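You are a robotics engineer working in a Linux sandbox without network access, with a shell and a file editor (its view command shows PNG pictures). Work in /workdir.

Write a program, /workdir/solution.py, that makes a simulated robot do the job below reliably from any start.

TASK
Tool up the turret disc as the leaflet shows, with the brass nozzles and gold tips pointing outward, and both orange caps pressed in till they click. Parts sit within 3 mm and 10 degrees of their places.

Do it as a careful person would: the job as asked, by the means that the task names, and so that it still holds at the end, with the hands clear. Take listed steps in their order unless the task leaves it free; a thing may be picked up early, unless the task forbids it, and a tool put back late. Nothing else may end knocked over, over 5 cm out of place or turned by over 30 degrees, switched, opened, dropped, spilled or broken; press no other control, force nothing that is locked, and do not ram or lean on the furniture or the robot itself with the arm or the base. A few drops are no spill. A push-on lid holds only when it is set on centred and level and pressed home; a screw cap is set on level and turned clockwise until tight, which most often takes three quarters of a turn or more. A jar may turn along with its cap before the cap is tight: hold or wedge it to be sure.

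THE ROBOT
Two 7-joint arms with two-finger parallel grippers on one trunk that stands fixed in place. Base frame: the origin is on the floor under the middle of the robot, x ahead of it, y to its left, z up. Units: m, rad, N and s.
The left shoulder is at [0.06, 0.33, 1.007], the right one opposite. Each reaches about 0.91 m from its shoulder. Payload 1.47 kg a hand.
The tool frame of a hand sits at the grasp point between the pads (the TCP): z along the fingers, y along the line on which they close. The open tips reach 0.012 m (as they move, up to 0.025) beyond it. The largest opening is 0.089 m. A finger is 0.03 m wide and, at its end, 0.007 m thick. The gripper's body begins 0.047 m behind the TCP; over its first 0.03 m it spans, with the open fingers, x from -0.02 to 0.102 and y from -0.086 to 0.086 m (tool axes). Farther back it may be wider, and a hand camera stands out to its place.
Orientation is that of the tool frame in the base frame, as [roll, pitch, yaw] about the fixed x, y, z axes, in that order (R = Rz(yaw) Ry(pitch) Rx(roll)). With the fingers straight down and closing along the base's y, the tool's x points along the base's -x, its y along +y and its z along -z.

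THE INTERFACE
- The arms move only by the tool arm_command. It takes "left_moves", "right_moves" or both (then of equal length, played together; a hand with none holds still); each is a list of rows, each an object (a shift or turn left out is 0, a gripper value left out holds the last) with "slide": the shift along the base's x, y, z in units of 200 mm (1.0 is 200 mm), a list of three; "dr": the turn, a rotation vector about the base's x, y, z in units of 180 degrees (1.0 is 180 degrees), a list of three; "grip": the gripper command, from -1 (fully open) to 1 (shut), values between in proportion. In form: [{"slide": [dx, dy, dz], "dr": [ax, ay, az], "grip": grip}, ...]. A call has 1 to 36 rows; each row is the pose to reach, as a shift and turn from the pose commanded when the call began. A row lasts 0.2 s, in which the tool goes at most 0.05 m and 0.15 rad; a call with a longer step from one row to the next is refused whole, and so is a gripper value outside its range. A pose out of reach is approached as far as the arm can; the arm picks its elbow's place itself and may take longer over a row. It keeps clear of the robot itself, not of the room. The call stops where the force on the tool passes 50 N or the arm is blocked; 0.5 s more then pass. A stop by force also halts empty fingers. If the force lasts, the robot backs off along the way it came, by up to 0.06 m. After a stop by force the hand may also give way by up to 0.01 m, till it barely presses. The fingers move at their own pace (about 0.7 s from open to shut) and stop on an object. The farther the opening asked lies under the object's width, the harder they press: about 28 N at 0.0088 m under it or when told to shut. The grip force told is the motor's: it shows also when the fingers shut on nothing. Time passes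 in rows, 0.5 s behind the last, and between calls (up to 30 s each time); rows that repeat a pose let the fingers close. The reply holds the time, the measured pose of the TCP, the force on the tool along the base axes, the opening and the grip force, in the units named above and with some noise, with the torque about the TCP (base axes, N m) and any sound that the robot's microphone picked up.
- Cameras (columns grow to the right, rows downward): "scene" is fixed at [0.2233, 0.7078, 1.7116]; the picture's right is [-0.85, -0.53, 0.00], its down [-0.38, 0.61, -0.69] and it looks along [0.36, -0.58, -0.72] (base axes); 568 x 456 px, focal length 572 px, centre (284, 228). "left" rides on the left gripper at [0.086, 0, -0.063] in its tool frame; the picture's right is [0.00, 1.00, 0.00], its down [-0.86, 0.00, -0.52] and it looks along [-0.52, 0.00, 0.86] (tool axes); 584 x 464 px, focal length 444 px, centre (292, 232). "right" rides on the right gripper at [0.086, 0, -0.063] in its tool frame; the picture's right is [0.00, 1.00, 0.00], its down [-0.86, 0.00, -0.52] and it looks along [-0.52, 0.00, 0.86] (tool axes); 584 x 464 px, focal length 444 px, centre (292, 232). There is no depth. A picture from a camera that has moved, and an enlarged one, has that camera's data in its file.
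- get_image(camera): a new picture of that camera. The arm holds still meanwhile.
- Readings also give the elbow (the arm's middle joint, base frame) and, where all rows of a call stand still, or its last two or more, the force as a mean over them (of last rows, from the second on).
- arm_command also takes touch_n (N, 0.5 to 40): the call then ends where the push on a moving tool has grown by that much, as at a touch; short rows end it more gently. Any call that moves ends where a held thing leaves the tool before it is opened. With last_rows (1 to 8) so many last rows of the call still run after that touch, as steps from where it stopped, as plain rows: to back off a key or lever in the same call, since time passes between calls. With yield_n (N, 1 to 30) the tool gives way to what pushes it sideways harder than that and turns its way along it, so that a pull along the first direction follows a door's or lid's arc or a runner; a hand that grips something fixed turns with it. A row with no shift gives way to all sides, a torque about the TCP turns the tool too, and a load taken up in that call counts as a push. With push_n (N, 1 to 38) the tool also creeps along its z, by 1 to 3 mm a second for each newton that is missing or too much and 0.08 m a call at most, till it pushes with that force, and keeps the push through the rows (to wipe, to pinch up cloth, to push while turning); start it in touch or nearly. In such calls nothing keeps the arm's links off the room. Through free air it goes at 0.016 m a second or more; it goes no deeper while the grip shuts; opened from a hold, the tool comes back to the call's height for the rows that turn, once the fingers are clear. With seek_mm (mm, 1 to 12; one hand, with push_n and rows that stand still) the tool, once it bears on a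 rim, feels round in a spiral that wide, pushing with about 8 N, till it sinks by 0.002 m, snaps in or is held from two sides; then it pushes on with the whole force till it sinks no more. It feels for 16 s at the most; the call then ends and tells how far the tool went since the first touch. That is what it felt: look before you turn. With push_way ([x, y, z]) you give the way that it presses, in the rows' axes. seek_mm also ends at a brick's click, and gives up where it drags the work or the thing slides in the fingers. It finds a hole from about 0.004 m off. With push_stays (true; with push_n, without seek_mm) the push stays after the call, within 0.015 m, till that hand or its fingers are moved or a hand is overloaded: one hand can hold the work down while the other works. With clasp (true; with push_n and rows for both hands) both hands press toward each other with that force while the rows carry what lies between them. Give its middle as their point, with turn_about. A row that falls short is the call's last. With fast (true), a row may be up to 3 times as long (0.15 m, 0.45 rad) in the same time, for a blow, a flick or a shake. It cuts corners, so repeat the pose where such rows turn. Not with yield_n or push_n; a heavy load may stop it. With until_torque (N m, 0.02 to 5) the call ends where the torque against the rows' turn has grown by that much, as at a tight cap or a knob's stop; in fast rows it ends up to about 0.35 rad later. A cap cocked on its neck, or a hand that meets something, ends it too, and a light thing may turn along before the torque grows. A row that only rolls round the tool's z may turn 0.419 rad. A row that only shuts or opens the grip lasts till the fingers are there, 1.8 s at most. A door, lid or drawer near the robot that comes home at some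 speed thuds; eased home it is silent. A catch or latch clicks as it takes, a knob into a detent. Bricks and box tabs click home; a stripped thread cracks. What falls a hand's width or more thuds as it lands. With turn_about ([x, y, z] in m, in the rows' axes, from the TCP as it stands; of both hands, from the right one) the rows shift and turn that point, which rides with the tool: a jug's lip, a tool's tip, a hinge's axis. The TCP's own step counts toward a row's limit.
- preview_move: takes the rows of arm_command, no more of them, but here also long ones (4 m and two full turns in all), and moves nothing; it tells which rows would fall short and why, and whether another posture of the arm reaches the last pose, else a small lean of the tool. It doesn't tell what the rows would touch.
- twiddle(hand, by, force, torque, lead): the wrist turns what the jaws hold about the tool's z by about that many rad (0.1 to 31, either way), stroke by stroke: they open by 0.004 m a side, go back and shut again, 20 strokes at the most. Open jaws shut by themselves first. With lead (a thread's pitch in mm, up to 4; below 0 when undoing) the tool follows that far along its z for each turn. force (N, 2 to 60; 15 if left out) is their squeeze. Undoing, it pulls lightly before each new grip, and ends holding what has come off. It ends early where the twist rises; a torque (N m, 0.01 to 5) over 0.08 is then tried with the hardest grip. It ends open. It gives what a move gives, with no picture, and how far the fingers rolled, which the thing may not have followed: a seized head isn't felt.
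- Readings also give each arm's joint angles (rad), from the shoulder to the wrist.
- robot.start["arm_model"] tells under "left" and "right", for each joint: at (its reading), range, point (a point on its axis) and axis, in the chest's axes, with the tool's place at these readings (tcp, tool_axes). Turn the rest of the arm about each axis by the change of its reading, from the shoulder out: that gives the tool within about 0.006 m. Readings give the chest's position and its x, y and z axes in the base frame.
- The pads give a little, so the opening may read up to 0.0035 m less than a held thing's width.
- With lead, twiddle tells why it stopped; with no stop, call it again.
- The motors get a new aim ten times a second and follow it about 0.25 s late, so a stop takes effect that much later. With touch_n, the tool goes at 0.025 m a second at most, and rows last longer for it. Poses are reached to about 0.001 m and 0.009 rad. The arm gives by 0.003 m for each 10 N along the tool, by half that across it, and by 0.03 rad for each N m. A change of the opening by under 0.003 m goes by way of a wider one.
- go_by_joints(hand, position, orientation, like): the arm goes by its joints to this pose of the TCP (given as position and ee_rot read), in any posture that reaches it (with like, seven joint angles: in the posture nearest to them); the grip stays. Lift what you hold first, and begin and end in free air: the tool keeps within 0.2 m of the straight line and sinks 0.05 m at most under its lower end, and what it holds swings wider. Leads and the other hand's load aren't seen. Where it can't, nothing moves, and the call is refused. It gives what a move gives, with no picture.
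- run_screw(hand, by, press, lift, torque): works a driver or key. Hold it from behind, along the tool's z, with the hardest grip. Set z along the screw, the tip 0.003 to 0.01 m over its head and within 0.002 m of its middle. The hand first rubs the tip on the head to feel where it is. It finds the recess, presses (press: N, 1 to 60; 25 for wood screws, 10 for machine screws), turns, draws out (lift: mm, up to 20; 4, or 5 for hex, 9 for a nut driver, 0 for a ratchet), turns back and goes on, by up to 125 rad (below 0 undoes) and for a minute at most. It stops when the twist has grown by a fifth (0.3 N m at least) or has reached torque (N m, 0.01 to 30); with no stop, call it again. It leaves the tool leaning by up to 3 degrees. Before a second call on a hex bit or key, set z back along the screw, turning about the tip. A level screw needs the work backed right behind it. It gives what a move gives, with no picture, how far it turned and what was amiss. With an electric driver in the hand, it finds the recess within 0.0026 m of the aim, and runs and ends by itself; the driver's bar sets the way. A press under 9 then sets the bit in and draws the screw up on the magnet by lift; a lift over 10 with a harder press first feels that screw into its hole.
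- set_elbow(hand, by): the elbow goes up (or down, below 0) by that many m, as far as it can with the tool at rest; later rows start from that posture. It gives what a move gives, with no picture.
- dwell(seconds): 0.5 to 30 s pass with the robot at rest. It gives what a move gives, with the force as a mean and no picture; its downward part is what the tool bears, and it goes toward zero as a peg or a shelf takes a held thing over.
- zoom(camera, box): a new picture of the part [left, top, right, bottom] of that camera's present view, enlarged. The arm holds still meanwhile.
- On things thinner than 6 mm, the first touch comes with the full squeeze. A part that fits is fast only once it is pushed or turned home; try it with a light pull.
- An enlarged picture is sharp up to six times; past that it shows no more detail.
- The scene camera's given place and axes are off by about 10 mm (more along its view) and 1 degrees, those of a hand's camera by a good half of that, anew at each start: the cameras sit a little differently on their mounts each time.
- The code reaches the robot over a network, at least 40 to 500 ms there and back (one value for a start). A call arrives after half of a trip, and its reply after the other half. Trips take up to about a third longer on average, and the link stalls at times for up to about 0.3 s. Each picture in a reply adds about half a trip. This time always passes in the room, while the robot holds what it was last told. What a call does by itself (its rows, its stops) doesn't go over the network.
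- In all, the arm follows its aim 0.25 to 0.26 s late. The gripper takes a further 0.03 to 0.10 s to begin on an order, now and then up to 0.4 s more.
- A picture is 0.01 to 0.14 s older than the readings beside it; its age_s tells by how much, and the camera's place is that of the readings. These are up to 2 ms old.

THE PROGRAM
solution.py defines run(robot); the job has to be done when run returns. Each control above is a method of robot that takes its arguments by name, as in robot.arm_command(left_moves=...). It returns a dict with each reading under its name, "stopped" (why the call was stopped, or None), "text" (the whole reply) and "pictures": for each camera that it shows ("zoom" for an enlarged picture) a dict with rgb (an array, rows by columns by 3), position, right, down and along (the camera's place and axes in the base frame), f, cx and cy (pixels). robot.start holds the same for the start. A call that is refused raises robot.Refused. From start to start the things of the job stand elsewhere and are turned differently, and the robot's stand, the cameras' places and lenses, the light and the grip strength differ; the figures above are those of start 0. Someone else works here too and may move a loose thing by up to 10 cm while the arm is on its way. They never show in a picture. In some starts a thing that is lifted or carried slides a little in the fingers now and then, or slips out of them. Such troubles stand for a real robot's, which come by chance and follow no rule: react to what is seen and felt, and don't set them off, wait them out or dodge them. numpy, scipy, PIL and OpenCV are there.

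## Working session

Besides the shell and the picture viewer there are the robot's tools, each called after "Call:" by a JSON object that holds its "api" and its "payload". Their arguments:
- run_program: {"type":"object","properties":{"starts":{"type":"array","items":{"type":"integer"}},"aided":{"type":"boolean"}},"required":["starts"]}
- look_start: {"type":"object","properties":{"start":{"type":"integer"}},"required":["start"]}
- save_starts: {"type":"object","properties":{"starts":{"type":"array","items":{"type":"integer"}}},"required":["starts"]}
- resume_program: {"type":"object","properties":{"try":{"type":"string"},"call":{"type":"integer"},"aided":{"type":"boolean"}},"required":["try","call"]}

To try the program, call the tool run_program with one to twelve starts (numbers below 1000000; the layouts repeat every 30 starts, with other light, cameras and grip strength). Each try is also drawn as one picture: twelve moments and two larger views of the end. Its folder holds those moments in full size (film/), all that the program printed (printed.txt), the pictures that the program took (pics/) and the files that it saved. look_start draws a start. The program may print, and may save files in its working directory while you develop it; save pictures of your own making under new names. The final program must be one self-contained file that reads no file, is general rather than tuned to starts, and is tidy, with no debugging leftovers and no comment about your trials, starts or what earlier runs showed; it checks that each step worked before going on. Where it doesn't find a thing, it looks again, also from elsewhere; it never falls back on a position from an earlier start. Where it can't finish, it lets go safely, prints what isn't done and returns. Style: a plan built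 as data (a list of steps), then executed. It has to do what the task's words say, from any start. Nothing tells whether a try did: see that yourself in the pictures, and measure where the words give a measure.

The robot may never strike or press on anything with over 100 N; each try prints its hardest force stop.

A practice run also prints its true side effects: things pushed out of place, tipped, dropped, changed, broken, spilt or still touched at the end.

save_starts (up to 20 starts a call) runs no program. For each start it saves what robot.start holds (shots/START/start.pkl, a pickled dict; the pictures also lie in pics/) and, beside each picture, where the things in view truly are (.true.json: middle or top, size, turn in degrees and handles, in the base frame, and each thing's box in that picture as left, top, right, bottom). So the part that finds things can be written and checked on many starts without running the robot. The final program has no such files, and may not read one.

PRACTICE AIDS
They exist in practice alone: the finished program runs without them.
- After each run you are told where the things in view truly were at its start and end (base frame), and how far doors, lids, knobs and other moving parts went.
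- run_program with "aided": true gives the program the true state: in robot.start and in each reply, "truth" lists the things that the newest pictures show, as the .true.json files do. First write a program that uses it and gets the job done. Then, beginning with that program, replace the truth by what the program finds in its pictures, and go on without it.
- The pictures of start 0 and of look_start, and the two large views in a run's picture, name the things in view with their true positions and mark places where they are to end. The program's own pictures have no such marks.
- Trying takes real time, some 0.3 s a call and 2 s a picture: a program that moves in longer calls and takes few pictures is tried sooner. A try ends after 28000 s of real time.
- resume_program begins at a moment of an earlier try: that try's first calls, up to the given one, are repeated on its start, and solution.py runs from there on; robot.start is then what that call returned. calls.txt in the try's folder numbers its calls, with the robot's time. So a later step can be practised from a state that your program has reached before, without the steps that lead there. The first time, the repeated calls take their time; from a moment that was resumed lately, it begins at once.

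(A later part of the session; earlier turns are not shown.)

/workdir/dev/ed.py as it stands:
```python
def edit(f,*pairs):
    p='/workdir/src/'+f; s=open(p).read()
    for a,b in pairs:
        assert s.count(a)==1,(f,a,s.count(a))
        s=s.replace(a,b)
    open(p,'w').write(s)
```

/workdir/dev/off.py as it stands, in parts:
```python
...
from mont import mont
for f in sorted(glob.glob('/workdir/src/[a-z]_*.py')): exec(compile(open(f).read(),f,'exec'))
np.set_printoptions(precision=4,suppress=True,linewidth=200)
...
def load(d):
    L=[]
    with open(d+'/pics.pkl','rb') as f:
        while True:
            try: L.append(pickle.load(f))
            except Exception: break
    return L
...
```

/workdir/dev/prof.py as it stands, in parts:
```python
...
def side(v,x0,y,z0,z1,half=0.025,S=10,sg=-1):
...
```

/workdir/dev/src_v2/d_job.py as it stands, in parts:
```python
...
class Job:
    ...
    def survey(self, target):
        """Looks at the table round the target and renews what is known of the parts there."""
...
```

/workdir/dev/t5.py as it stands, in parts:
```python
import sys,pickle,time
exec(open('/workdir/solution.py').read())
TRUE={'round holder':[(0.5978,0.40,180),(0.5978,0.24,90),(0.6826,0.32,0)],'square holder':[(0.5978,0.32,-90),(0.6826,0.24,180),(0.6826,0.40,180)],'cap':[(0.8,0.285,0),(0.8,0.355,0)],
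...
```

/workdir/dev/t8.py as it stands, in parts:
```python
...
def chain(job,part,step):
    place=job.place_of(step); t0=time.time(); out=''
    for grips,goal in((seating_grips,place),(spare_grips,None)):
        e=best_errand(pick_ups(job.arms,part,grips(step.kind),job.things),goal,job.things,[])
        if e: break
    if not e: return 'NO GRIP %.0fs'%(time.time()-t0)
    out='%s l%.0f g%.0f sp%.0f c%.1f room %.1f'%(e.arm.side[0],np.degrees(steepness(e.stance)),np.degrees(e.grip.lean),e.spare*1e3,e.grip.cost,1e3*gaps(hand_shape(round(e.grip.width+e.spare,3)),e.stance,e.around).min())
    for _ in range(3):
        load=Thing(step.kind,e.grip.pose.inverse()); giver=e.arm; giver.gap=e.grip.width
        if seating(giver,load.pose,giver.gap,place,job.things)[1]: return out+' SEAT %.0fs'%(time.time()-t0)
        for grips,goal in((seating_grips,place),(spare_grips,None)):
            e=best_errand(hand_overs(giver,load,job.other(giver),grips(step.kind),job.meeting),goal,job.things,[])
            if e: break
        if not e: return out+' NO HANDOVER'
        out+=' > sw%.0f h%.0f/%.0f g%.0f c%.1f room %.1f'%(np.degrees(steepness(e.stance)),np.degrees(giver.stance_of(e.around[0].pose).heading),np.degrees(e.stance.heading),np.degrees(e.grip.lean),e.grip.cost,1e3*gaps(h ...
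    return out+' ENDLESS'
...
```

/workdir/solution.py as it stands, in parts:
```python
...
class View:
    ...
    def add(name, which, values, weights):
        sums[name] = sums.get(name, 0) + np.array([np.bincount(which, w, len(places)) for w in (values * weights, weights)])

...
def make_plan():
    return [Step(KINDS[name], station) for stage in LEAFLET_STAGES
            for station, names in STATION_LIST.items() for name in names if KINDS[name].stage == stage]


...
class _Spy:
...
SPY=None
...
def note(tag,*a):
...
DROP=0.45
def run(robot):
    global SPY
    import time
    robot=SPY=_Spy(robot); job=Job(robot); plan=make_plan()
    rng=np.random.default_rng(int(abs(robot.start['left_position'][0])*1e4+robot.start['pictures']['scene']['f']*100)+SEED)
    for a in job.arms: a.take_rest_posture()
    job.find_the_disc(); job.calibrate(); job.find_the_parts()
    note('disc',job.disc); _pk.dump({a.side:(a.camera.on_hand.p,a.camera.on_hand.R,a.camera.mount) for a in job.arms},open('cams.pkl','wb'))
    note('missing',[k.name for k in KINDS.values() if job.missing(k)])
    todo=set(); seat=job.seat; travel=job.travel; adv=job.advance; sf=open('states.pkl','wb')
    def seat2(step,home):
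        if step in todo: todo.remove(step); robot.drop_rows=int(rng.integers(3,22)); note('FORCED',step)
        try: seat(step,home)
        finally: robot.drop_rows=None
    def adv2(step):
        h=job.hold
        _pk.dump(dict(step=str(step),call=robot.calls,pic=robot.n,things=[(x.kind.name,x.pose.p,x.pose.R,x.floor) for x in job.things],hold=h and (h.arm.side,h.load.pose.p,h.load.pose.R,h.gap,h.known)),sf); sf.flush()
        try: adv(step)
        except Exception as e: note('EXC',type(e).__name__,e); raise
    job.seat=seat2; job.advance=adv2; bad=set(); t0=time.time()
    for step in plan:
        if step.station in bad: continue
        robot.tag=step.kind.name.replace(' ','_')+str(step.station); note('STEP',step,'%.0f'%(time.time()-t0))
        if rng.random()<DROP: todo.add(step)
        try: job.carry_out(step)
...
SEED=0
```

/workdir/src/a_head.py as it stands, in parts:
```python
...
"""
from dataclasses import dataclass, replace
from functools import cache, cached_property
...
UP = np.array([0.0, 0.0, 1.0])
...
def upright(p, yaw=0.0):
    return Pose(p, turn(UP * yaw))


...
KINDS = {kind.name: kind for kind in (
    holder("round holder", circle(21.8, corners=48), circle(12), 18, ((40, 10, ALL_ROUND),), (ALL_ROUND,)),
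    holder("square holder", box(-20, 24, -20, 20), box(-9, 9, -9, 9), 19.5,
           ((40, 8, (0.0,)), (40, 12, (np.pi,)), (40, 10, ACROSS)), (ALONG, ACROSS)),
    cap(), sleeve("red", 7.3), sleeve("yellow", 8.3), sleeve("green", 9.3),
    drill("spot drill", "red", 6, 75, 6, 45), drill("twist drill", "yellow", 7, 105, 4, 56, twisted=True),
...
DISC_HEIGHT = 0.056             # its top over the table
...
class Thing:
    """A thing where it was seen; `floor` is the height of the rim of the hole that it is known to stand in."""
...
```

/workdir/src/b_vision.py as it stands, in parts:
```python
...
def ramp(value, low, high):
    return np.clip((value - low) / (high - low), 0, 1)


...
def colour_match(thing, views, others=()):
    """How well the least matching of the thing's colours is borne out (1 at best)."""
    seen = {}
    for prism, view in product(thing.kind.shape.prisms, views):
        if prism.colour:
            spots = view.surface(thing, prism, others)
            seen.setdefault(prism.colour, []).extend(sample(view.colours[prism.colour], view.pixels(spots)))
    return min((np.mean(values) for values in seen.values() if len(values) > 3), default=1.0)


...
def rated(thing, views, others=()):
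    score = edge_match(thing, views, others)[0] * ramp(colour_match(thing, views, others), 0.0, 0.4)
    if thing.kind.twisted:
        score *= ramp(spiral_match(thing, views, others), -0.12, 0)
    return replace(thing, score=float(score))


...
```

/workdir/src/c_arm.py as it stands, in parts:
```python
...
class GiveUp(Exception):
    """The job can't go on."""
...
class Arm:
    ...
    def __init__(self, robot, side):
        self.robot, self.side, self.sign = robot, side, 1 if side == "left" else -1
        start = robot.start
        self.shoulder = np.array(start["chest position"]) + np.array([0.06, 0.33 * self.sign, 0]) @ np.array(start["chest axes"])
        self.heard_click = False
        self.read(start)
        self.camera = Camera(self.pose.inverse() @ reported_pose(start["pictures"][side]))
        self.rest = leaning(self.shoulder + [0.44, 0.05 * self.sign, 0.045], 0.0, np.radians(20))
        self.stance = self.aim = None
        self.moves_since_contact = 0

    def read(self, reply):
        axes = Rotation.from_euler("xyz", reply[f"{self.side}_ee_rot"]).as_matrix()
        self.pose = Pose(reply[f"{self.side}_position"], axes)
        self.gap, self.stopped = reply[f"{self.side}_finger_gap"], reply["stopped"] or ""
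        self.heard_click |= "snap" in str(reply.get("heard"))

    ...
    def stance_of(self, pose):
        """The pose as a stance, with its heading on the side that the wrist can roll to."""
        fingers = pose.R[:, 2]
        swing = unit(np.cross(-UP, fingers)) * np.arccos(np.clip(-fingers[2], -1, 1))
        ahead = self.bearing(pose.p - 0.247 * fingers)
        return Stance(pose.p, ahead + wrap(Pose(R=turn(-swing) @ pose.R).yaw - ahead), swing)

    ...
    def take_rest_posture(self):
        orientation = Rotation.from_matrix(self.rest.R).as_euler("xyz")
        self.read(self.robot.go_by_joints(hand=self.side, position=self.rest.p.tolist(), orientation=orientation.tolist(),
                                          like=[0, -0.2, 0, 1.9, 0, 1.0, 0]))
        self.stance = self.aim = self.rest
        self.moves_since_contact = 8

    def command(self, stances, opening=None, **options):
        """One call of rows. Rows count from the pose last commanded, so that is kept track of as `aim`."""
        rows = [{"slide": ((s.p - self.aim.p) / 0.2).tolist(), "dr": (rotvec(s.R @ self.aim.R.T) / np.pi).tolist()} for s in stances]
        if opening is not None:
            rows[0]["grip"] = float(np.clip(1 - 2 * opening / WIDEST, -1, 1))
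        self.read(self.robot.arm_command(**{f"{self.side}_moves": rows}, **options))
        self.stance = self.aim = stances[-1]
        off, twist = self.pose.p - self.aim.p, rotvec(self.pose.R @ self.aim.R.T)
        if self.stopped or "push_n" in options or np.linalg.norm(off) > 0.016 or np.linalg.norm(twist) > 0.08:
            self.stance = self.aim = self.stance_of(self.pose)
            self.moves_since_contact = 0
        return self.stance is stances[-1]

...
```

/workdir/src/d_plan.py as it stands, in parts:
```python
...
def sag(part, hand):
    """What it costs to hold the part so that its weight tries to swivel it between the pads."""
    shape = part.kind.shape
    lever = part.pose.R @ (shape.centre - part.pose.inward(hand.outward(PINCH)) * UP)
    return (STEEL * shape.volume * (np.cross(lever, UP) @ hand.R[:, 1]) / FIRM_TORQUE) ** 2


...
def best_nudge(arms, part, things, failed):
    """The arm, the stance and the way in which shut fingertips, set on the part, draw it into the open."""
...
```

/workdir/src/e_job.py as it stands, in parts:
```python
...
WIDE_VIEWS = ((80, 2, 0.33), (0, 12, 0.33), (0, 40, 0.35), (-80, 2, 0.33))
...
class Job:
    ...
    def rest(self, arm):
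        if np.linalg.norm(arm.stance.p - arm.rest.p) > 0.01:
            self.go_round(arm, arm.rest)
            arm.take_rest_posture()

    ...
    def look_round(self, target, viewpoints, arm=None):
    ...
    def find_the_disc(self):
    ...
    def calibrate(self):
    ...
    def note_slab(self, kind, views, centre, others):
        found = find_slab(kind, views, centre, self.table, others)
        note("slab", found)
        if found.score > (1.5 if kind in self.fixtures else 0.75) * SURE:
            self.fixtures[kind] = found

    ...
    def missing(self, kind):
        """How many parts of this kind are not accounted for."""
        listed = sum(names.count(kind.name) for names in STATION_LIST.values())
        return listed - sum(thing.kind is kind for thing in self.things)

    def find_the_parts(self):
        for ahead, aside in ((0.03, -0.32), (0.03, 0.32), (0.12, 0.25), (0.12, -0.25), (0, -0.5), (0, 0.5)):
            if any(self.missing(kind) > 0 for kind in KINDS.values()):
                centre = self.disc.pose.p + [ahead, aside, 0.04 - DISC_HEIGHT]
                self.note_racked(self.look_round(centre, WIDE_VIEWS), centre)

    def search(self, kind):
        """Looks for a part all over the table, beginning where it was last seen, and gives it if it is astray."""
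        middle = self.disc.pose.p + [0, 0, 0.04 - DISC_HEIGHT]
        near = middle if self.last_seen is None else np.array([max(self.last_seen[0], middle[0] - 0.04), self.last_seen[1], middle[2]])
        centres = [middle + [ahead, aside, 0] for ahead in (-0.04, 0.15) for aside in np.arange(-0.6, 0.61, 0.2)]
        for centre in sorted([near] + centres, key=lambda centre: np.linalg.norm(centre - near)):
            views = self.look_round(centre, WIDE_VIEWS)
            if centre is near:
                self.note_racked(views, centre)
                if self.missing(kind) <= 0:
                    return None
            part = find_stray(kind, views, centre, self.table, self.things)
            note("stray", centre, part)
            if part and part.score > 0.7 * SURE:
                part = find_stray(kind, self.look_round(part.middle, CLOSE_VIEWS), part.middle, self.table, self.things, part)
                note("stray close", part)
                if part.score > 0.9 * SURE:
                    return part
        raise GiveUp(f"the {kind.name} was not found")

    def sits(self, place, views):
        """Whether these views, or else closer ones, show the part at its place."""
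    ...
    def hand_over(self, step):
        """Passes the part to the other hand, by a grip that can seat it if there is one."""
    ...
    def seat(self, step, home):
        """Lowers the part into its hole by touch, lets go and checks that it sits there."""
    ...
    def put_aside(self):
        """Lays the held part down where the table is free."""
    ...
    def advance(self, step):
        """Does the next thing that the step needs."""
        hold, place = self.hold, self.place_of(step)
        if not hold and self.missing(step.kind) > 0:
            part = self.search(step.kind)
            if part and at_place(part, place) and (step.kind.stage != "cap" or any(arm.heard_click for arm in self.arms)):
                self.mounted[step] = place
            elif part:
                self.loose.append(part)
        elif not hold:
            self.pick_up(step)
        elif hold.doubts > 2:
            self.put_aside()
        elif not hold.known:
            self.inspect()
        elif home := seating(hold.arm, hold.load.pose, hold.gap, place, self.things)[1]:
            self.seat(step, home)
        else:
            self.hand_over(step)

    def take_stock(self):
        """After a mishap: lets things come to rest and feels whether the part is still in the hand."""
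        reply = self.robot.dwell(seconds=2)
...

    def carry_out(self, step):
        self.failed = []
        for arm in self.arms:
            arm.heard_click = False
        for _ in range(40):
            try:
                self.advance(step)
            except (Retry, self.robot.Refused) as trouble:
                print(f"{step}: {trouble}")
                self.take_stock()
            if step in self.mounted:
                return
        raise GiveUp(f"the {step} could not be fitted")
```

```bash
cd /workdir; python - <<'E'
exec(open('/workdir/dev/ed.py').read())
edit('b_vision.py',
('''    """How well the least matching of the thing's colours is borne out (1 at best)."""''','''    """How well the least matching of the thing's colours is borne out (1 at best, a little less if none is in view)."""'''),
('''    return min((np.mean(values) for values in seen.values() if len(values) > 3), default=1.0)''','''    return min((ramp(np.mean(values), 0, 0.4) for values in seen.values() if len(values) > 3), default=0.88 if seen else 1.0)'''),
('''* ramp(colour_match(thing, views, others), 0.0, 0.4)''','''* colour_match(thing, views, others)'''))
p='/workdir/dev/t8.py'; s=open(p).read()
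s=s.replace("out='%s l%.0f g%.0f sp%.0f c%.1f room %.1f'%(e.arm.side[0],","out='sag %.1f %s l%.0f g%.0f sp%.0f c%.1f room %.1f'%(sag(part,e.stance),e.arm.side[0],")
s=s.replace("out+=' > sw%.0f h%.0f/%.0f g%.0f c%.1f room %.1f'%(","out+=' > sag %.1f/%.1f sw%.0f h%.0f/%.0f g%.0f c%.1f room %.1f'%(sag(e.part,e.around[0].pose),sag(e.part,e.stance),")
s=s.replace("if not e: return 'NO GRIP %.0fs'%(time.time()-t0)","if not e:\n        n=best_nudge(job.arms,part,job.things,[]); return 'NO GRIP %.0fs nudge %s'%(time.time()-t0,n and (n[0].side,n[1].p,np.degrees(n[1].heading),n[2]))")
open(p,'w').write(s)
E
export OMP_NUM_THREADS=1; time python dev/t8.py | cut -c1-230
```

```text
1 0 round ho@1 (0.62 0.28 0.80) t91: sag 0.0 l l22 g90 sp22 c1.6 room 2.4 > sag 0.0/0.0 sw46 h-80/10 g10 c0.2 room 2.0 SEAT 16s
1 1 square h@5 (0.68 0.40 0.78) t2: sag 0.0 l l15 g15 sp22 c0.0 room 8.9 SEAT 0s
1 2 round ho@6 (0.72 0.06 0.80) t1: sag 0.0 r l20 g20 sp22 c0.2 room 11.7 SEAT 0s
1 4 round ho@4 (0.63 0.28 0.80) t90: sag 0.1 l l8 g90 sp22 c1.6 room 10.3 > sag 0.1/0.0 sw45 h-110/180 g20 c0.2 room 3.0 SEAT 4s
1 5 square h@8 (0.59 -0.05 0.82) t90: sag 0.0 r l0 g-90 sp22 c1.5 room 13.5 > sag 0.0/0.0 sw45 h-80/-180 g10 c0.2 room 0.5 SEAT 1s
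1 6 cap@3 (0.79 0.33 0.78) t2: sag 0.0 l l16 g15 sp22 c0.0 room 9.1 SEAT 0s
1 7 cap@7 (0.78 0.31 0.77) t49: sag 0.0 l l29 g25 sp22 c0.6 room 4.7 SEAT 0s
11 0 round ho@1 (0.57 0.06 0.83) t1: sag 0.0 l l15 g15 sp22 c0.0 room 30.0 SEAT 0s
11 2 round ho@6 (0.61 0.16 0.77) t174: sag 0.0 l l10 g165 sp22 c0.0 room 11.7 > sag 0.0/0.1 sw84 h3/-41 g20 c0.2 room 16.1 SEAT 2s
11 4 round ho@4 (0.67 0.16 0.76) t89: sag 0.1 l l13 g90 sp12 c1.5 room 3.5 > sag 0.0/0.1 sw45 h75/0 g165 c0.0 room 7.0 > sag 1.0/0.1 sw77 h132/69 g20 c0.2 room 14.9 SEAT 46s
11 5 square h@8 (0.65 0.19 0.79) t95: sag 0.3 r l39 g-90 sp22 c1.5 room 9.0 > sag 0.2/0.0 sw45 h-100/-0 g10 c0.2 room 2.5 SEAT 2s
11 6 cap@3 (0.79 0.32 0.77) t3: sag 0.0 l l17 g15 sp22 c0.0 room 6.9 SEAT 0s
12 1 square h@5 (0.66 0.42 0.80) t89: sag 0.0 l l1 g90 sp22 c1.5 room 12.7 > sag 0.0/0.0 sw45 h-75/0 g15 c0.0 room 3.0 SEAT 1s
12 2 round ho@6 (0.72 0.17 0.76) t90: sag 1.8 l l3 g-90 sp12 c0.3 room 3.4 > sag 0.6/0.0 sw54 h97/69 g20 c0.2 room 9.1 SEAT 10s
12 4 round ho@4 (0.65 0.35 0.80) t88: sag 0.0 l l13 g75 sp22 c1.5 room 14.0 > sag 0.0/0.0 sw53 h90/0 g180 c0.0 room 8.1 > sag 0.9/0.1 sw82 h134/56 g20 c0.2 room 15.4 SEAT 35s
12 5 square h@8 (0.65 0.30 0.80) t89: sag 0.0 l l16 g-105 sp22 c1.5 room 13.4 > sag 0.0/0.0 sw52 h74/184 g15 c0.0 room 3.0 SEAT 1s
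12 6 cap@3 (0.84 0.08 0.75) t54: sag 0.0 l l36 g90 sp22 c2.6 room 10.0 > sag 0.0/0.0 sw55 h-0/0 g90 c1.0 room 10.0 > sag 0.0/0.0 sw46 h75/-10 g15 c0.0 room 6.8 SEAT 11s
12 7 cap@7 (0.88 0.22 0.75) t114: sag 0.0 l l39 g-75 sp22 c1.4 room 9.9 > sag 0.0/0.0 sw44 h97/61 g15 c0.0 room 10.5 SEAT 1s
3 0 red slee@1 (0.58 -0.17 0.75) t81: sag 0.0 r l9 g90 sp22 c0.2 room 3.6 > sag 0.0/0.0 sw48 h76/-19 g15 c0.0 room 4.8 SEAT 4s
3 2 green sl@6 (0.57 -0.26 0.78) t75: sag 0.1 r l1 g-75 sp22 c0.7 room 5.2 > sag 0.0/0.0 sw46 h-100/-61 g20 c0.2 room 8.1 SEAT 2s
3 3 spot dri@1 (0.67 -0.18 0.75) t90: sag 0.0 r l4 g-90 sp6 c0.2 room 1.4 > sag 0.0/0.0 sw48 h-104/-19 g15 c0.0 room 15.0 SEAT 7s
3 4 twist dr@4 (0.81 0.14 0.75) t88: sag 0.0 l l23 g-75 sp6 c1.4 room 0.3 > sag 0.0/0.0 sw45 h103/52 g20 c0.2 room 10.1 SEAT 8s
3 5 reamer@6 (0.74 -0.22 0.82) t0: sag 0.0 r l20 g20 sp22 c0.2 room 30.0 SEAT 0s
3 6 roughing@2 (0.52 -0.20 0.75) t89: sag 0.2 r l1 g90 sp22 c0.1 room 5.3 > sag 0.1/0.1 sw37 h90/90 g15 c0.0 room 15.5 SEAT 0s
3 7 finishin@5 (0.74 -0.23 0.79) t90: sag 0.2 r l0 g90 sp22 c0.1 room 5.6 > sag 0.1/0.0 sw55 h90/-90 g20 c0.2 room 10.4 SEAT 0s
3 8 chamferi@8 (0.71 -0.32 0.78) t89: sag 0.3 r l1 g90 sp22 c0.1 room 4.9 > sag 0.1/0.0 sw45 h75/-0 g15 c0.0 room 15.8 SEAT 0s
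5 0 round ho@1 (0.57 0.02 0.83) t1: sag 0.0 l l15 g15 sp22 c0.0 room 30.0 SEAT 0s
5 1 square h@5 (0.58 0.08 0.83) t0: sag 0.0 r l20 g20 sp22 c0.2 room 30.0 SEAT 0s
5 2 round ho@6 (0.61 0.01 0.82) t90: sag 0.0 r l9 g90 sp22 c1.5 room 15.1 > sag 0.0/0.0 sw45 h70/0 g20 c0.2 room 3.8 SEAT 2s
5 3 square h@2 (0.74 0.04 0.83) t1: sag 0.0 r l20 g20 sp22 c0.2 room 30.0 SEAT 0s
5 4 round ho@4 (0.71 0.00 0.82) t89: sag 0.0 r l17 g-90 sp22 c1.5 room 8.6 > sag 0.0/0.0 sw45 h-75/-180 g15 c0.0 room 3.0 SEAT 3s
5 6 cap@3 (0.81 0.33 0.78) t112: sag 0.0 l l26 g105 sp22 c1.3 room 6.7 > sag 0.0/0.0 sw54 h-69/4 g20 c0.2 room 8.1 SEAT 0s
7 1 yellow s@4 (0.59 -0.40 0.78) t58: sag 0.0 r l34 g25 sp22 c0.6 room 2.8 SEAT 0s
7 2 green sl@6 (0.68 -0.18 0.76) t179: sag 0.0 r l1 g180 sp22 c0.1 room 9.6 > sag 0.0/0.0 sw82 h-6/56 g20 c0.2 room 4.9 SEAT 2s
7 3 spot dri@1 (0.73 -0.21 0.81) t1: sag 0.0 r l15 g15 sp22 c0.0 room 30.0 SEAT 0s
7 4 twist dr@4 (0.75 -0.27 0.82) t1: sag 0.0 r l20 g20 sp22 c0.2 room 30.0 SEAT 0s
7 5 reamer@6 (0.74 -0.32 0.78) t89: sag 0.0 r l1 g-90 sp22 c0.1 room 6.0 > sag 0.0/0.0 sw45 h-110/-0 g20 c0.2 room 6.0 SEAT 2s
7 6 roughing@2 (0.57 -0.47 0.75) t90: sag 0.2 r l1 g-90 sp22 c0.1 room 5.1 > sag 0.1/0.1 sw37 h-90/90 g15 c0.0 room 15.5 SEAT 1s
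7 7 finishin@5 (0.66 -0.23 0.81) t0: sag 0.0 r l15 g15 sp22 c0.0 room 30.0 SEAT 0s
8 0 red slee@1 (0.58 -0.31 0.78) t100: sag 0.0 r l11 g90 sp22 c0.2 room 4.5 > sag 0.0/0.0 sw48 h76/-19 g15 c0.0 room 4.8 SEAT 2s
8 1 yellow s@4 (0.59 -0.39 0.78) t57: sag 0.0 r l5 g60 sp22 c1.8 room 7.1 > sag 0.0/0.0 sw49 h-13/-29 g105 c0.3 room 5.7 > sag 0.0/0.0 sw54 h-69/4 g20 c0.2 room 7.9 SEAT 22s
8 2 green sl@6 (0.72 -0.06 0.84) t60: sag 0.0 l l39 g25 sp22 c0.6 room 9.7 SEAT 0s
8 3 spot dri@1 (0.69 -0.20 0.75) t89: NO GRIP 10s nudge ('right', array([ 0.6902, -0.185 ,  0.7765]), np.float64(83.1350075801653), array([0.1195, 0.9928, 0.    ]))
8 4 twist dr@4 (0.85 0.23 0.75) t89: sag 0.3 l l25 g105 sp6 c2.9 room 1.1 > sag 0.1/0.0 sw59 h8/-17 g90 c0.0 room 23.3 > sag 0.0/0.0 sw48 h71/-19 g20 c0.2 room 4.0 SEAT 31s
8 5 reamer@6 (0.77 -0.16 0.75) t82: sag 0.0 r l11 g-90 sp22 c0.1 room 1.6 > sag 0.0/0.0 sw45 h-110/-0 g20 c0.2 room 6.0 SEAT 5s
8 6 roughing@2 (0.66 0.06 0.80) t89: sag 0.1 l l1 g90 sp6 c1.6 room -0.3 > sag 0.1/0.0 sw45 h-105/180 g15 c0.0 room 9.6 SEAT 2s
8 7 finishin@5 (0.71 -0.19 0.75) t89: sag 0.2 r l1 g90 sp6 c0.1 room 0.8 > sag 0.1/0.0 sw45 h70/0 g20 c0.2 room 5.7 SEAT 1s
8 8 chamferi@8 (0.54 -0.28 0.77) t112: sag 0.2 r l12 g-105 sp22 c0.2 room 6.0 > sag 0.2/0.1 sw60 h-90/-90 g15 c0.0 room 18.3 SEAT 0s
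9 0 red slee@1 (0.57 0.00 0.83) t4: sag 0.0 r l19 g15 sp22 c0.0 room 4.3 SEAT 1s
9 1 yellow s@4 (0.58 -0.40 0.78) t57: sag 0.0 r l32 g25 sp22 c0.6 room 5.2 SEAT 0s
9 2 green sl@6 (0.72 -0.07 0.85) t1: sag 0.0 r l21 g20 sp22 c0.2 room 20.9 SEAT 0s
9 3 spot dri@1 (0.64 -0.02 0.81) t87: sag 0.0 l l13 g-75 sp22 c0.2 room 2.9 > sag 0.0/0.0 sw45 h93/80 g15 c0.0 room 9.8 SEAT 2s
9 4 twist dr@4 (0.77 -0.36 0.78) t86: sag 0.0 r l4 g90 sp22 c0.1 room 4.7 > sag 0.0/0.0 sw48 h71/-19 g20 c0.2 room 3.9 SEAT 3s
9 5 reamer@6 (0.74 -0.24 0.82) t0: sag 0.0 r l20 g20 sp22 c0.2 room 30.0 SEAT 0s
9 6 roughing@2 (0.61 -0.16 0.75) t89: sag 0.2 r l1 g90 sp12 c0.0 room 3.7 > sag 0.1/0.0 sw45 h75/-0 g15 c0.0 room 15.8 SEAT 1s
9 7 finishin@5 (0.73 -0.26 0.78) t90: sag 0.2 r l5 g90 sp22 c0.1 room 4.6 > sag 0.1/0.0 sw45 h110/-180 g20 c0.2 room 5.7 SEAT 0s
9 8 chamferi@8 (0.66 -0.16 0.76) t98: sag 0.0 r l8 g90 sp12 c1.6 room 5.5 > sag 0.0/0.0 sw45 h-90/0 g180 c0.0 room 9.0 > sag 0.0/0.2 sw83 h-0/-90 g15 c0.0 room 28.2 SEAT 3s
real	2m4.415s
user	4m4.948s
sys	0m0.894s
```

```bash
cd /workdir; python - <<'E'
exec(open('/workdir/dev/ed.py').read())
edit('e_job.py',
('''    def search(self, kind):
        """Looks for a part all over the table, beginning where it was last seen, and gives it if it is astray."""
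        middle = self.disc.pose.p + [0, 0, 0.04 - DISC_HEIGHT]
        near = middle if self.last_seen is None else np.array([max(self.last_seen[0], middle[0] - 0.04), self.last_seen[1], middle[2]])
        centres = [middle + [ahead, aside, 0] for ahead in (-0.04, 0.15) for aside in np.arange(-0.6, 0.61, 0.2)]
        for centre in sorted([near] + centres, key=lambda centre: np.linalg.norm(centre - near)):
            views = self.look_round(centre, WIDE_VIEWS)
            if centre is near:
''','''    def survey(self):
        self.disc = None
        for arm in self.arms:
            arm.camera.mount = np.zeros(6)
            arm.take_rest_posture()
        self.find_the_disc()
        self.calibrate()
        self.find_the_parts()
        return True

    def places_to_search(self):
        """Points all over the table, beginning where the part was last seen."""
        middle = self.disc.pose.p + [0, 0, 0.04 - DISC_HEIGHT]
        x, y, _ = middle if self.last_seen is None else self.last_seen
        near = np.array([max(x, middle[0] - 0.04), y, middle[2]])
        others = [middle + [ahead, aside, 0] for ahead in (-0.04, 0.15) for aside in np.arange(-0.6, 0.61, 0.2)]
        distances = [np.linalg.norm(centre - near) for centre in others]
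        return [near] + [others[i] for i in np.argsort(distances) if distances[i] > 0.04]

    def search(self, kind):
        """Looks for a missing part, and gives it if it is astray."""
        for count, centre in enumerate(self.places_to_search()):
            views = self.look_round(centre, WIDE_VIEWS)
            if count == 0:
'''),
('''        """Does the next thing that the step needs."""''','''        """Does the next thing that the step needs, and tells whether the step is done."""'''),
('''            self.hand_over(step)

''','''            self.hand_over(step)
        return step in self.mounted

'''),
('''    def carry_out(self, step):
        self.failed = []
        for arm in self.arms:
            arm.heard_click = False
        for _ in range(40):
            try:
                self.advance(step)
            except (Retry, self.robot.Refused) as trouble:
                print(f"{step}: {trouble}")
                self.take_stock()
            if step in self.mounted:
                return
        raise GiveUp(f"the {step} could not be fitted")
''','''    def keep_at(self, title, action, times):
        """Repeats the action till it tells that it is done."""
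        for _ in range(times):
            try:
                if action():
                    return
            except (Retry, self.robot.Refused) as trouble:
                print(f"{title}: {trouble}")
                self.take_stock()
        raise GiveUp(f"{title} did not succeed")

    def carry_out(self, step):
        self.failed = []
        for arm in self.arms:
            arm.heard_click = False
        self.keep_at(step, lambda: self.advance(step), 60)

    # -- the end

    def check(self):
        """Looks the disc over, and strikes out what no longer sits at its place."""
        views = self.look_round(self.disc.pose.p + UP * 0.03, WIDE_VIEWS)
        self.mounted = {step: place for step, place in self.mounted.items() if self.sits(place, views)}
        return True

    def withdraw(self):
        """Lays down what is still held and takes both hands away."""
        if self.hold:
            self.put_aside()
        for arm in self.arms:
            self.rest(arm)
        return True
'''),
('(1.5 if kind in self.fixtures else 0.75)','(1.4 if kind in self.fixtures else 0.75)'))
edit('c_arm.py',('''        self.stance = self.aim = None
''','''        self.stance = self.aim = self.stance_of(self.pose)
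'''))
open('/workdir/src/f_run.py','w').write('''

def run(robot):
    job, plan = Job(robot), make_plan()
    try:
        job.keep_at("finding the things", job.survey, 3)
        for step in plan:
            job.carry_out(step)
        job.keep_at("the last check", job.check, 3)
    except GiveUp as reason:
        print(f"Stopped: {reason}.")
    finally:
        with suppress(GiveUp):
            job.keep_at("taking the hands away", job.withdraw, 3)
    left = [str(step) for step in plan if step not in job.mounted]
    print(f"Not done: {', '.join(left)}." if left else "The disc is tooled up.")
''')
edit('a_head.py',('from dataclasses','from contextlib import suppress\nfrom dataclasses'))
E
cat > dev/e15.py <<'E'
DROP=0.45; CENTRES=5; ONLY=None
def run(robot):
    global SPY
    import time
    robot=SPY=_Spy(robot); job=Job(robot); plan=make_plan()
    rng=np.random.default_rng(int(abs(robot.start['left_position'][0])*1e4+robot.start['pictures']['scene']['f']*100)+SEED)
    job.survey()
    note('disc',job.disc); _pk.dump({a.side:(a.camera.on_hand.p,a.camera.on_hand.R,a.camera.mount) for a in job.arms},open('cams.pkl','wb'))
    note('missing',[k.name for k in KINDS.values() if job.missing(k)])
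    todo=set(); seat=job.seat; adv=job.advance; sf=open('states.pkl','wb'); pts=job.places_to_search; gr=job.go_round; armed=[]
    def gr2(arm,goal,opening=None):
        if armed and job.hold and job.hold.arm is arm: robot.drop_rows=int(rng.integers(1,17)); note('FORCED',armed.pop())
        try: gr(arm,goal,opening)
        finally: robot.drop_rows=None
    def seat2(step,home):
        if step in todo: todo.remove(step); armed.append(step)
        seat(step,home)
    def adv2(step):
        h=job.hold
        _pk.dump(dict(step=str(step),call=robot.calls,pic=robot.n,things=[(x.kind.name,x.pose.p,x.pose.R,x.floor) for x in job.things],hold=h and (h.arm.side,h.load.pose.p,h.load.pose.R,h.gap,h.known)),sf); sf.flush()
        try: return adv(step)
        except (Retry,GiveUp,robot.Refused) as e: note('EXC',type(e).__name__,e); raise
    job.seat=seat2; job.advance=adv2; job.go_round=gr2; job.places_to_search=lambda:pts()[:CENTRES]; bad=set(); t0=time.time()
    for step in plan:
        if step.station in bad: continue
        robot.tag=step.kind.name.replace(' ','_')+str(step.station); note('STEP',step,'%.0f'%(time.time()-t0))
        if rng.random()<DROP: todo.add(step)
        try: job.carry_out(step)
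        except GiveUp as e:
            print('GIVEUP',step,e); bad.add(step.station)
            if job.hold: job.put_aside()
            if job.missing(step.kind)>0 or any(not t.in_hole for t in job.loose): job.fixtures[step]=Thing(step.kind,upright([2,len(bad),0]))
            job.loose=[t for t in job.loose if t.in_hole]
    robot.tag='end'; note('STEP','check'); n=len(job.mounted); job.check(); print('mounted',n,'checked',len(job.mounted)); job.withdraw()
E
cat > dev/final.py <<'E'
import glob,re
s=''.join(open(f).read() for f in sorted(glob.glob('/workdir/src/[a-z]_*.py')))
s=re.sub(r'(?m)^ *note\(.*\n','',s)
open('/workdir/solution.py','w').write(s); compile(s,'s','exec'); print(len(s.split('\n')),'lines')
E
python dev/final.py; python -m pyflakes solution.py
```

```text
1579 lines
python3.13: No module named pyflakes
```

Call:
{"api": "run_program", "payload": {"starts": [0,2,4,6]}}

```text
start 0: the program ran to its end; ended at 809 s after 305 calls; force stops 0; side effects: none; picture: runs/021_start0/film.png
truly, at the start (base frame, m): round holder middle [0.597, 0.4, 0.781], turned -180.0 degrees; square holder middle [0.597, 0.318, 0.781], turned -90.0 degrees; round holder middle [0.598, 0.24, 0.781], turned 90.0 degrees; square holder middle [0.68, 0.4, 0.781], turned -180.0 degrees; round holder middle [0.682, 0.32, 0.781], turned 0.0 degrees; square holder middle [0.68, 0.24, 0.781], turned -180.0 degrees; red sleeve middle [0.585, -0.32, 0.768], turned -90.0 degrees; spot drill middle [0.755, -0.245, 0.785], turned -90.0 degrees; yellow sleeve middle [0.585, -0.395, 0.768], turned -90.0 degrees; twist drill middle [0.755, -0.32, 0.8], turned -90.0 degrees; green sleeve middle [0.585, -0.245, 0.768], turned -90.0 degrees; reamer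 middle [0.755, -0.395, 0.793], turned -90.0 degrees; roughing tool middle [0.663, -0.395, 0.79], turned -180.0 degrees; finishing tool middle [0.663, -0.245, 0.79], turned -180.0 degrees; chamfering tool middle [0.663, -0.32, 0.79], turned -180.0 degrees; blanking cap middle [0.8, 0.355, 0.762], turned 180.0 degrees
truly, at the end (base frame, m): round holder middle [0.57, 0.0, 0.797], turned -180.0 degrees; square holder middle [0.752, 0.0, 0.797], turned 0.0 degrees; round holder middle [0.723, 0.063, 0.797], turned 45.0 degrees; square holder middle [0.595, 0.065, 0.797], turned 135.0 degrees; round holder middle [0.723, -0.064, 0.797], turned -42.0 degrees; square holder middle [0.595, -0.065, 0.797], turned -135.0 degrees; red sleeve middle [0.57, 0.0, 0.826], turned -70.0 degrees; spot drill middle [0.57, 0.0, 0.841], turned -50.0 degrees; yellow sleeve middle [0.724, 0.064, 0.826], turned -43.0 degrees; twist drill middle [0.724, 0.064, 0.856], turned -55.0 degrees; green sleeve middle [0.724, -0.064, 0.826], turned -101.0 degrees; reamer middle [0.724, -0.064, 0.849], turned -51.0 degrees; roughing tool middle [0.592, 0.068, 0.846], turned 135.0 degrees; finishing tool middle [0.757, 0.001, 0.846], turned 0.0 degrees; chamfering tool middle [0.592, -0.068, 0.846], turned -135.0 degrees; blanking cap middle [0.66, 0.09, 0.798], turned 130.0 degrees
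The disc is tooled up.

start 2: the program ran to its end; ended at 797 s after 323 calls; force stops 0; side effects: none; picture: runs/021_start2/film.png
truly, at the start (base frame, m): round holder middle [0.598, 0.4, 0.781], turned 180.0 degrees; square holder middle [0.598, 0.318, 0.781], turned -90.0 degrees; round holder middle [0.598, 0.24, 0.781], turned 90.0 degrees; square holder middle [0.681, 0.4, 0.781], turned 180.0 degrees; round holder middle [0.683, 0.32, 0.781], turned 0.0 degrees; square holder middle [0.681, 0.24, 0.781], turned 180.0 degrees; red sleeve middle [0.585, -0.32, 0.768], turned -90.0 degrees; spot drill middle [0.755, -0.245, 0.785], turned -90.0 degrees; yellow sleeve middle [0.585, -0.395, 0.768], turned -90.0 degrees; twist drill middle [0.755, -0.32, 0.8], turned -90.0 degrees; green sleeve middle [0.585, -0.245, 0.768], turned -90.0 degrees; reamer middle [0.755, -0.395, 0.793], turned -90.0 degrees; roughing tool middle [0.663, -0.395, 0.79], turned 180.0 degrees; finishing tool middle [0.663, -0.245, 0.79], turned 180.0 degrees; chamfering tool middle [0.663, -0.32, 0.79], turned 180.0 degrees; blanking cap middle [0.8, 0.355, 0.762], turned 180.0 degrees
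truly, at the end (base frame, m): round holder middle [0.57, 0.0, 0.797], turned -180.0 degrees; square holder middle [0.752, 0.0, 0.797], turned 0.0 degrees; round holder middle [0.723, 0.063, 0.797], turned 45.0 degrees; square holder middle [0.595, 0.065, 0.797], turned 135.0 degrees; round holder middle [0.724, -0.064, 0.797], turned -51.0 degrees; square holder middle [0.595, -0.065, 0.797], turned -134.0 degrees; red sleeve middle [0.57, 0.0, 0.826], turned -70.0 degrees; spot drill middle [0.57, 0.0, 0.841], turned -50.0 degrees; yellow sleeve middle [0.724, 0.063, 0.826], turned -46.0 degrees; twist drill middle [0.724, 0.063, 0.856], turned -55.0 degrees; green sleeve middle [0.724, -0.064, 0.826], turned -114.0 degrees; reamer middle [0.724, -0.063, 0.849], turned -55.0 degrees; roughing tool middle [0.591, 0.068, 0.846], turned 135.0 degrees; finishing tool middle [0.756, 0.0, 0.846], turned 0.0 degrees; chamfering tool middle [0.592, -0.068, 0.846], turned -134.0 degrees; blanking cap middle [0.66, 0.09, 0.798], turned 130.0 degrees
cap at station 3: the left arm did not get there (stopped in row 1 (left hand): the held thing left the tool; the commanded pose is now the measured one)
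The disc is tooled up.

start 4: the program ran to its end; ended at 830 s after 304 calls; force stops 0; side effects: none; picture: runs/021_start4/film.png
truly, at the start (base frame, m): round holder middle [0.598, 0.4, 0.781], turned 180.0 degrees; square holder middle [0.598, 0.318, 0.781], turned -90.0 degrees; round holder middle [0.598, 0.24, 0.781], turned 90.0 degrees; square holder middle [0.681, 0.4, 0.781], turned 180.0 degrees; round holder middle [0.683, 0.32, 0.781], turned 0.0 degrees; square holder middle [0.681, 0.24, 0.781], turned 180.0 degrees; red sleeve middle [0.585, -0.32, 0.768], turned -90.0 degrees; spot drill middle [0.755, -0.245, 0.785], turned -90.0 degrees; yellow sleeve middle [0.585, -0.395, 0.768], turned -90.0 degrees; twist drill middle [0.755, -0.32, 0.8], turned -90.0 degrees; green sleeve middle [0.585, -0.245, 0.768], turned -90.0 degrees; reamer middle [0.755, -0.395, 0.793], turned -90.0 degrees; roughing tool middle [0.663, -0.395, 0.79], turned 180.0 degrees; finishing tool middle [0.663, -0.245, 0.79], turned 180.0 degrees; chamfering tool middle [0.663, -0.32, 0.79], turned 180.0 degrees; blanking cap middle [0.8, 0.355, 0.762], turned 180.0 degrees
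truly, at the end (base frame, m): round holder middle [0.57, 0.0, 0.797], turned 179.0 degrees; square holder middle [0.752, 0.0, 0.797], turned 0.0 degrees; round holder middle [0.724, 0.063, 0.797], turned 46.0 degrees; square holder middle [0.595, 0.065, 0.797], turned 135.0 degrees; round holder middle [0.723, -0.064, 0.797], turned -41.0 degrees; square holder middle [0.595, -0.065, 0.797], turned -135.0 degrees; red sleeve middle [0.57, 0.0, 0.826], turned -70.0 degrees; spot drill middle [0.57, -0.001, 0.841], turned -70.0 degrees; yellow sleeve middle [0.723, 0.064, 0.826], turned -41.0 degrees; twist drill middle [0.723, 0.064, 0.856], turned -55.0 degrees; green sleeve middle [0.723, -0.064, 0.826], turned -100.0 degrees; reamer middle [0.723, -0.064, 0.849], turned -48.0 degrees; roughing tool middle [0.591, 0.068, 0.846], turned 135.0 degrees; finishing tool middle [0.757, 0.0, 0.846], turned 0.0 degrees; chamfering tool middle [0.592, -0.069, 0.846], turned -135.0 degrees; blanking cap middle [0.66, 0.09, 0.798], turned 131.0 degrees
The disc is tooled up.

start 6: the program ran to its end; ended at 2105 s after 731 calls; force stops 0; side effects: none; picture: runs/021_start6/film.png
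truly, at the start (base frame, m): round holder middle [0.597, 0.4, 0.781], turned -180.0 degrees; square holder middle [0.597, 0.318, 0.781], turned -90.0 degrees; round holder middle [0.598, 0.24, 0.781], turned 90.0 degrees; square holder middle [0.68, 0.4, 0.781], turned -180.0 degrees; round holder middle [0.682, 0.32, 0.781], turned 0.0 degrees; square holder middle [0.68, 0.24, 0.781], turned -180.0 degrees; red sleeve middle [0.585, -0.32, 0.768], turned -90.0 degrees; spot drill middle [0.755, -0.245, 0.785], turned -90.0 degrees; yellow sleeve middle [0.585, -0.395, 0.768], turned -90.0 degrees; twist drill middle [0.755, -0.32, 0.8], turned -90.0 degrees; green sleeve middle [0.585, -0.245, 0.768], turned -90.0 degrees; reamer middle [0.755, -0.395, 0.793], turned -90.0 degrees; roughing tool middle [0.663, -0.395, 0.79], turned -180.0 degrees; finishing tool middle [0.663, -0.245, 0.79], turned -180.0 degrees; chamfering tool middle [0.663, -0.32, 0.79], turned -180.0 degrees; blanking cap middle [0.8, 0.355, 0.762], turned 180.0 degrees
truly, at the end (base frame, m): round holder middle [0.57, 0.0, 0.797], turned -177.0 degrees; square holder middle [0.752, 0.0, 0.797], turned 0.0 degrees; round holder middle [0.723, 0.064, 0.797], turned 46.0 degrees; round holder middle [0.723, -0.063, 0.797], turned -45.0 degrees; square holder middle [0.595, -0.065, 0.797], turned -135.0 degrees; red sleeve middle [0.57, 0.0, 0.826], turned -69.0 degrees; spot drill middle [0.57, 0.0, 0.841], turned -50.0 degrees; yellow sleeve middle [0.723, 0.063, 0.826], turned -34.0 degrees; twist drill middle [0.723, 0.063, 0.856], turned -55.0 degrees; green sleeve middle [0.723, -0.063, 0.826], turned -115.0 degrees; reamer middle [0.723, -0.063, 0.849], turned -55.0 degrees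; roughing tool middle [0.661, -0.465, 0.748], turned -180.0 degrees; finishing tool middle [0.663, -0.245, 0.79], turned -180.0 degrees; chamfering tool middle [0.592, 0.069, 0.846], turned 135.0 degrees; blanking cap middle [0.66, -0.09, 0.798], turned 120.0 degrees
yellow sleeve at station 4: the right arm did not get there (stopped in row 1 (right hand): the held thing left the tool; the commanded pose is now the measured one)
roughing tool at station 2: it does not sit at its place
roughing tool at station 2: the right arm did not get there (out of reach)
roughing tool at station 2: the right arm did not get there (out of reach)
roughing tool at station 2: the right arm did not get there (out of reach)
roughing tool at station 2: the right arm did not get there (out of reach)
roughing tool at station 2: the right arm did not get there (out of reach)
roughing tool at station 2: the right arm did not get there (out of reach)
roughing tool at station 2: the right arm did not get there (out of reach)
roughing tool at station 2: the right arm did not get there (out of reach)
roughing tool at station 2: the right arm did not get there (out of reach)
roughing tool at station 2: the right arm did not get there (out of reach)
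roughing tool at station 2: the right arm did not get there (out of reach)
roughing tool at station 2: the right arm did not get there (out of reach)
roughing tool at station 2: the right arm did not get there (out of reach)
roughing tool at station 2: the right arm did not get there (out of reach)
roughing tool at station 2: the right arm did not get there (out of reach)
roughing tool at station 2: the right arm did not get there (out of reach)
roughing tool at station 2: the right arm did not get there (out of reach)
roughing tool at station 2: the right arm did not get there (out of reach)
roughing tool at station 2: the right arm did not get there (out of reach)
roughing tool at station 2: the right arm did not get there (out of reach)
roughing tool at station 2: the right arm did not get there (out of reach)
roughing tool at station 2: the right arm did not get there (out of reach)
roughing tool at station 2: the right arm did not get there (out of reach)
roughing tool at station 2: the right arm did not get there (out of reach)
roughing tool at station 2: the right arm did not get there (out of reach)
Stopped: roughing tool at station 2 did not succeed.
taking the hands away: the right arm did not get there (out of reach)
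Not done: roughing tool at station 2, finishing tool at station 5, chamfering tool at station 8.
```

```bash
cd /workdir/runs/021_start6; ls; ls pics | wc -l; ls pics | sed -n '1,6p'; cat printed.txt | head -5; awk 'NR>290 && NR<470' calls.txt | cut -c1-60 | paste - - - - | cut -c1-200
```

```text
calls.txt
film
film.png
pics
printed.txt
solution.py
344
000_left.json
000_left.png
000_right.json
000_right.png
000_scene.json
000_scene.png
yellow sleeve at station 4: the right arm did not get there (stopped in row 1 (right hand): the held thing left the tool; the commanded pose is now the measured one)
roughing tool at station 2: it does not sit at its place
roughing tool at station 2: the right arm did not get there (out of reach)
roughing tool at station 2: the right arm did not get there (out of reach)
roughing tool at station 2: the right arm did not get there (out of reach)
291 783.2 s arm_command	292 784.7 s go_by_joints	293 788.8 s arm_command	294 789.1 s get_image
295 791.1 s arm_command	296 793.4 s arm_command	297 795.0 s arm_command	298 796.7 s arm_command
299 802.5 s arm_command	300 804.2 s arm_command	301 807.0 s dwell	302 812.5 s arm_command
303 815.2 s dwell	304 817.2 s arm_command	305 822.8 s arm_command	306 823.0 s get_image
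307 828.7 s arm_command	308 829.9 s arm_command	309 830.1 s get_image	310 835.5 s arm_command
311 835.7 s get_image	312 836.1 s get_image	313 852.0 s arm_command	314 853.0 s go_by_joints
315 858.5 s arm_command	316 861.3 s dwell	317 866.8 s arm_command	318 869.6 s dwell
319 871.5 s arm_command	320 877.2 s arm_command	321 878.2 s arm_command	322 878.5 s get_image
323 884.2 s arm_command	324 885.4 s arm_command	325 885.6 s get_image	326 890.9 s arm_command
327 891.2 s get_image	328 891.6 s get_image	329 907.0 s arm_command	330 907.9 s go_by_joints
331 909.2 s arm_command	332 914.8 s arm_command	333 916.0 s arm_command	334 916.2 s get_image
335 916.7 s get_image	336 919.3 s arm_command	337 921.6 s arm_command	338 923.0 s arm_command
339 924.1 s arm_command	340 926.9 s arm_command	341 931.7 s arm_command	342 933.1 s go_by_joints
343 935.6 s arm_command	344 941.2 s arm_command	345 942.3 s arm_command	346 942.5 s get_image
347 948.4 s arm_command	348 949.5 s arm_command	349 949.7 s get_image	350 955.1 s arm_command
351 955.3 s get_image	352 955.8 s get_image	353 971.7 s arm_command	354 973.1 s go_by_joints
355 975.0 s arm_command	356 980.0 s arm_command	357 980.2 s get_image	358 980.7 s get_image
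359 983.3 s arm_command	360 985.6 s arm_command	361 987.2 s arm_command	362 988.5 s arm_command
363 991.3 s arm_command	364 996.8 s arm_command	365 998.4 s arm_command	366 999.4 s go_by_joints
367 1001.9 s arm_command	368 1007.6 s arm_command	369 1007.9 s get_image	370 1013.6 s arm_command
371 1014.8 s arm_command	372 1015.1 s get_image	373 1020.4 s arm_command	374 1020.7 s get_image
375 1021.1 s get_image	376 1037.7 s arm_command	377 1038.7 s go_by_joints	378 1044.3 s arm_command
379 1047.1 s dwell	380 1052.7 s arm_command	381 1055.4 s dwell	382 1057.3 s arm_command
383 1062.9 s arm_command	384 1063.1 s get_image	385 1068.9 s arm_command	386 1070.0 s arm_command
387 1070.2 s get_image	388 1075.6 s arm_command	389 1075.8 s get_image	390 1076.2 s get_image
391 1090.5 s arm_command	392 1091.5 s go_by_joints	393 1097.0 s arm_command	394 1099.8 s dwell
395 1105.4 s arm_command	396 1108.1 s dwell	397 1110.1 s arm_command	398 1115.7 s arm_command
399 1116.7 s arm_command	400 1116.9 s get_image	401 1122.7 s arm_command	402 1123.8 s arm_command
403 1124.0 s get_image	404 1129.4 s arm_command	405 1129.6 s get_image	406 1130.1 s get_image
407 1145.0 s arm_command	408 1146.0 s go_by_joints	409 1147.3 s arm_command	410 1152.9 s arm_command
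411 1154.0 s arm_command	412 1154.3 s get_image	413 1154.7 s get_image	414 1157.3 s arm_command
415 1159.7 s arm_command	416 1161.2 s arm_command	417 1162.4 s arm_command	418 1165.1 s arm_command
419 1169.9 s arm_command	420 1170.9 s go_by_joints	421 1173.4 s arm_command	422 1179.0 s arm_command
423 1180.3 s arm_command	424 1180.5 s get_image	425 1186.3 s arm_command	426 1187.4 s arm_command
427 1187.6 s get_image	428 1193.0 s arm_command	429 1193.2 s get_image	430 1193.6 s get_image
431 1209.5 s arm_command	432 1210.9 s go_by_joints	433 1212.8 s arm_command	434 1217.8 s arm_command
435 1218.1 s get_image	436 1218.6 s get_image	437 1221.4 s arm_command	438 1223.8 s arm_command
439 1225.3 s arm_command	440 1226.7 s arm_command	441 1229.6 s arm_command	442 1235.2 s arm_command
443 1236.7 s arm_command	444 1237.8 s go_by_joints	445 1240.3 s arm_command	446 1245.9 s arm_command
447 1246.2 s get_image	448 1251.9 s arm_command	449 1253.1 s arm_command	450 1253.3 s get_image
451 1258.7 s arm_command	452 1258.9 s get_image	453 1259.4 s get_image	454 1272.5 s arm_command
455 1273.5 s go_by_joints	456 1279.0 s arm_command	457 1281.8 s dwell	458 1287.3 s arm_command
459 1290.1 s dwell	460 1292.0 s arm_command	461 1297.6 s arm_command	462 1297.8 s get_image
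463 1303.6 s arm_command	464 1304.8 s arm_command	465 1305.0 s get_image	466 1310.3 s arm_command
467 1310.6 s get_image	468 1311.0 s get_image	469 1322.6 s arm_command	
```

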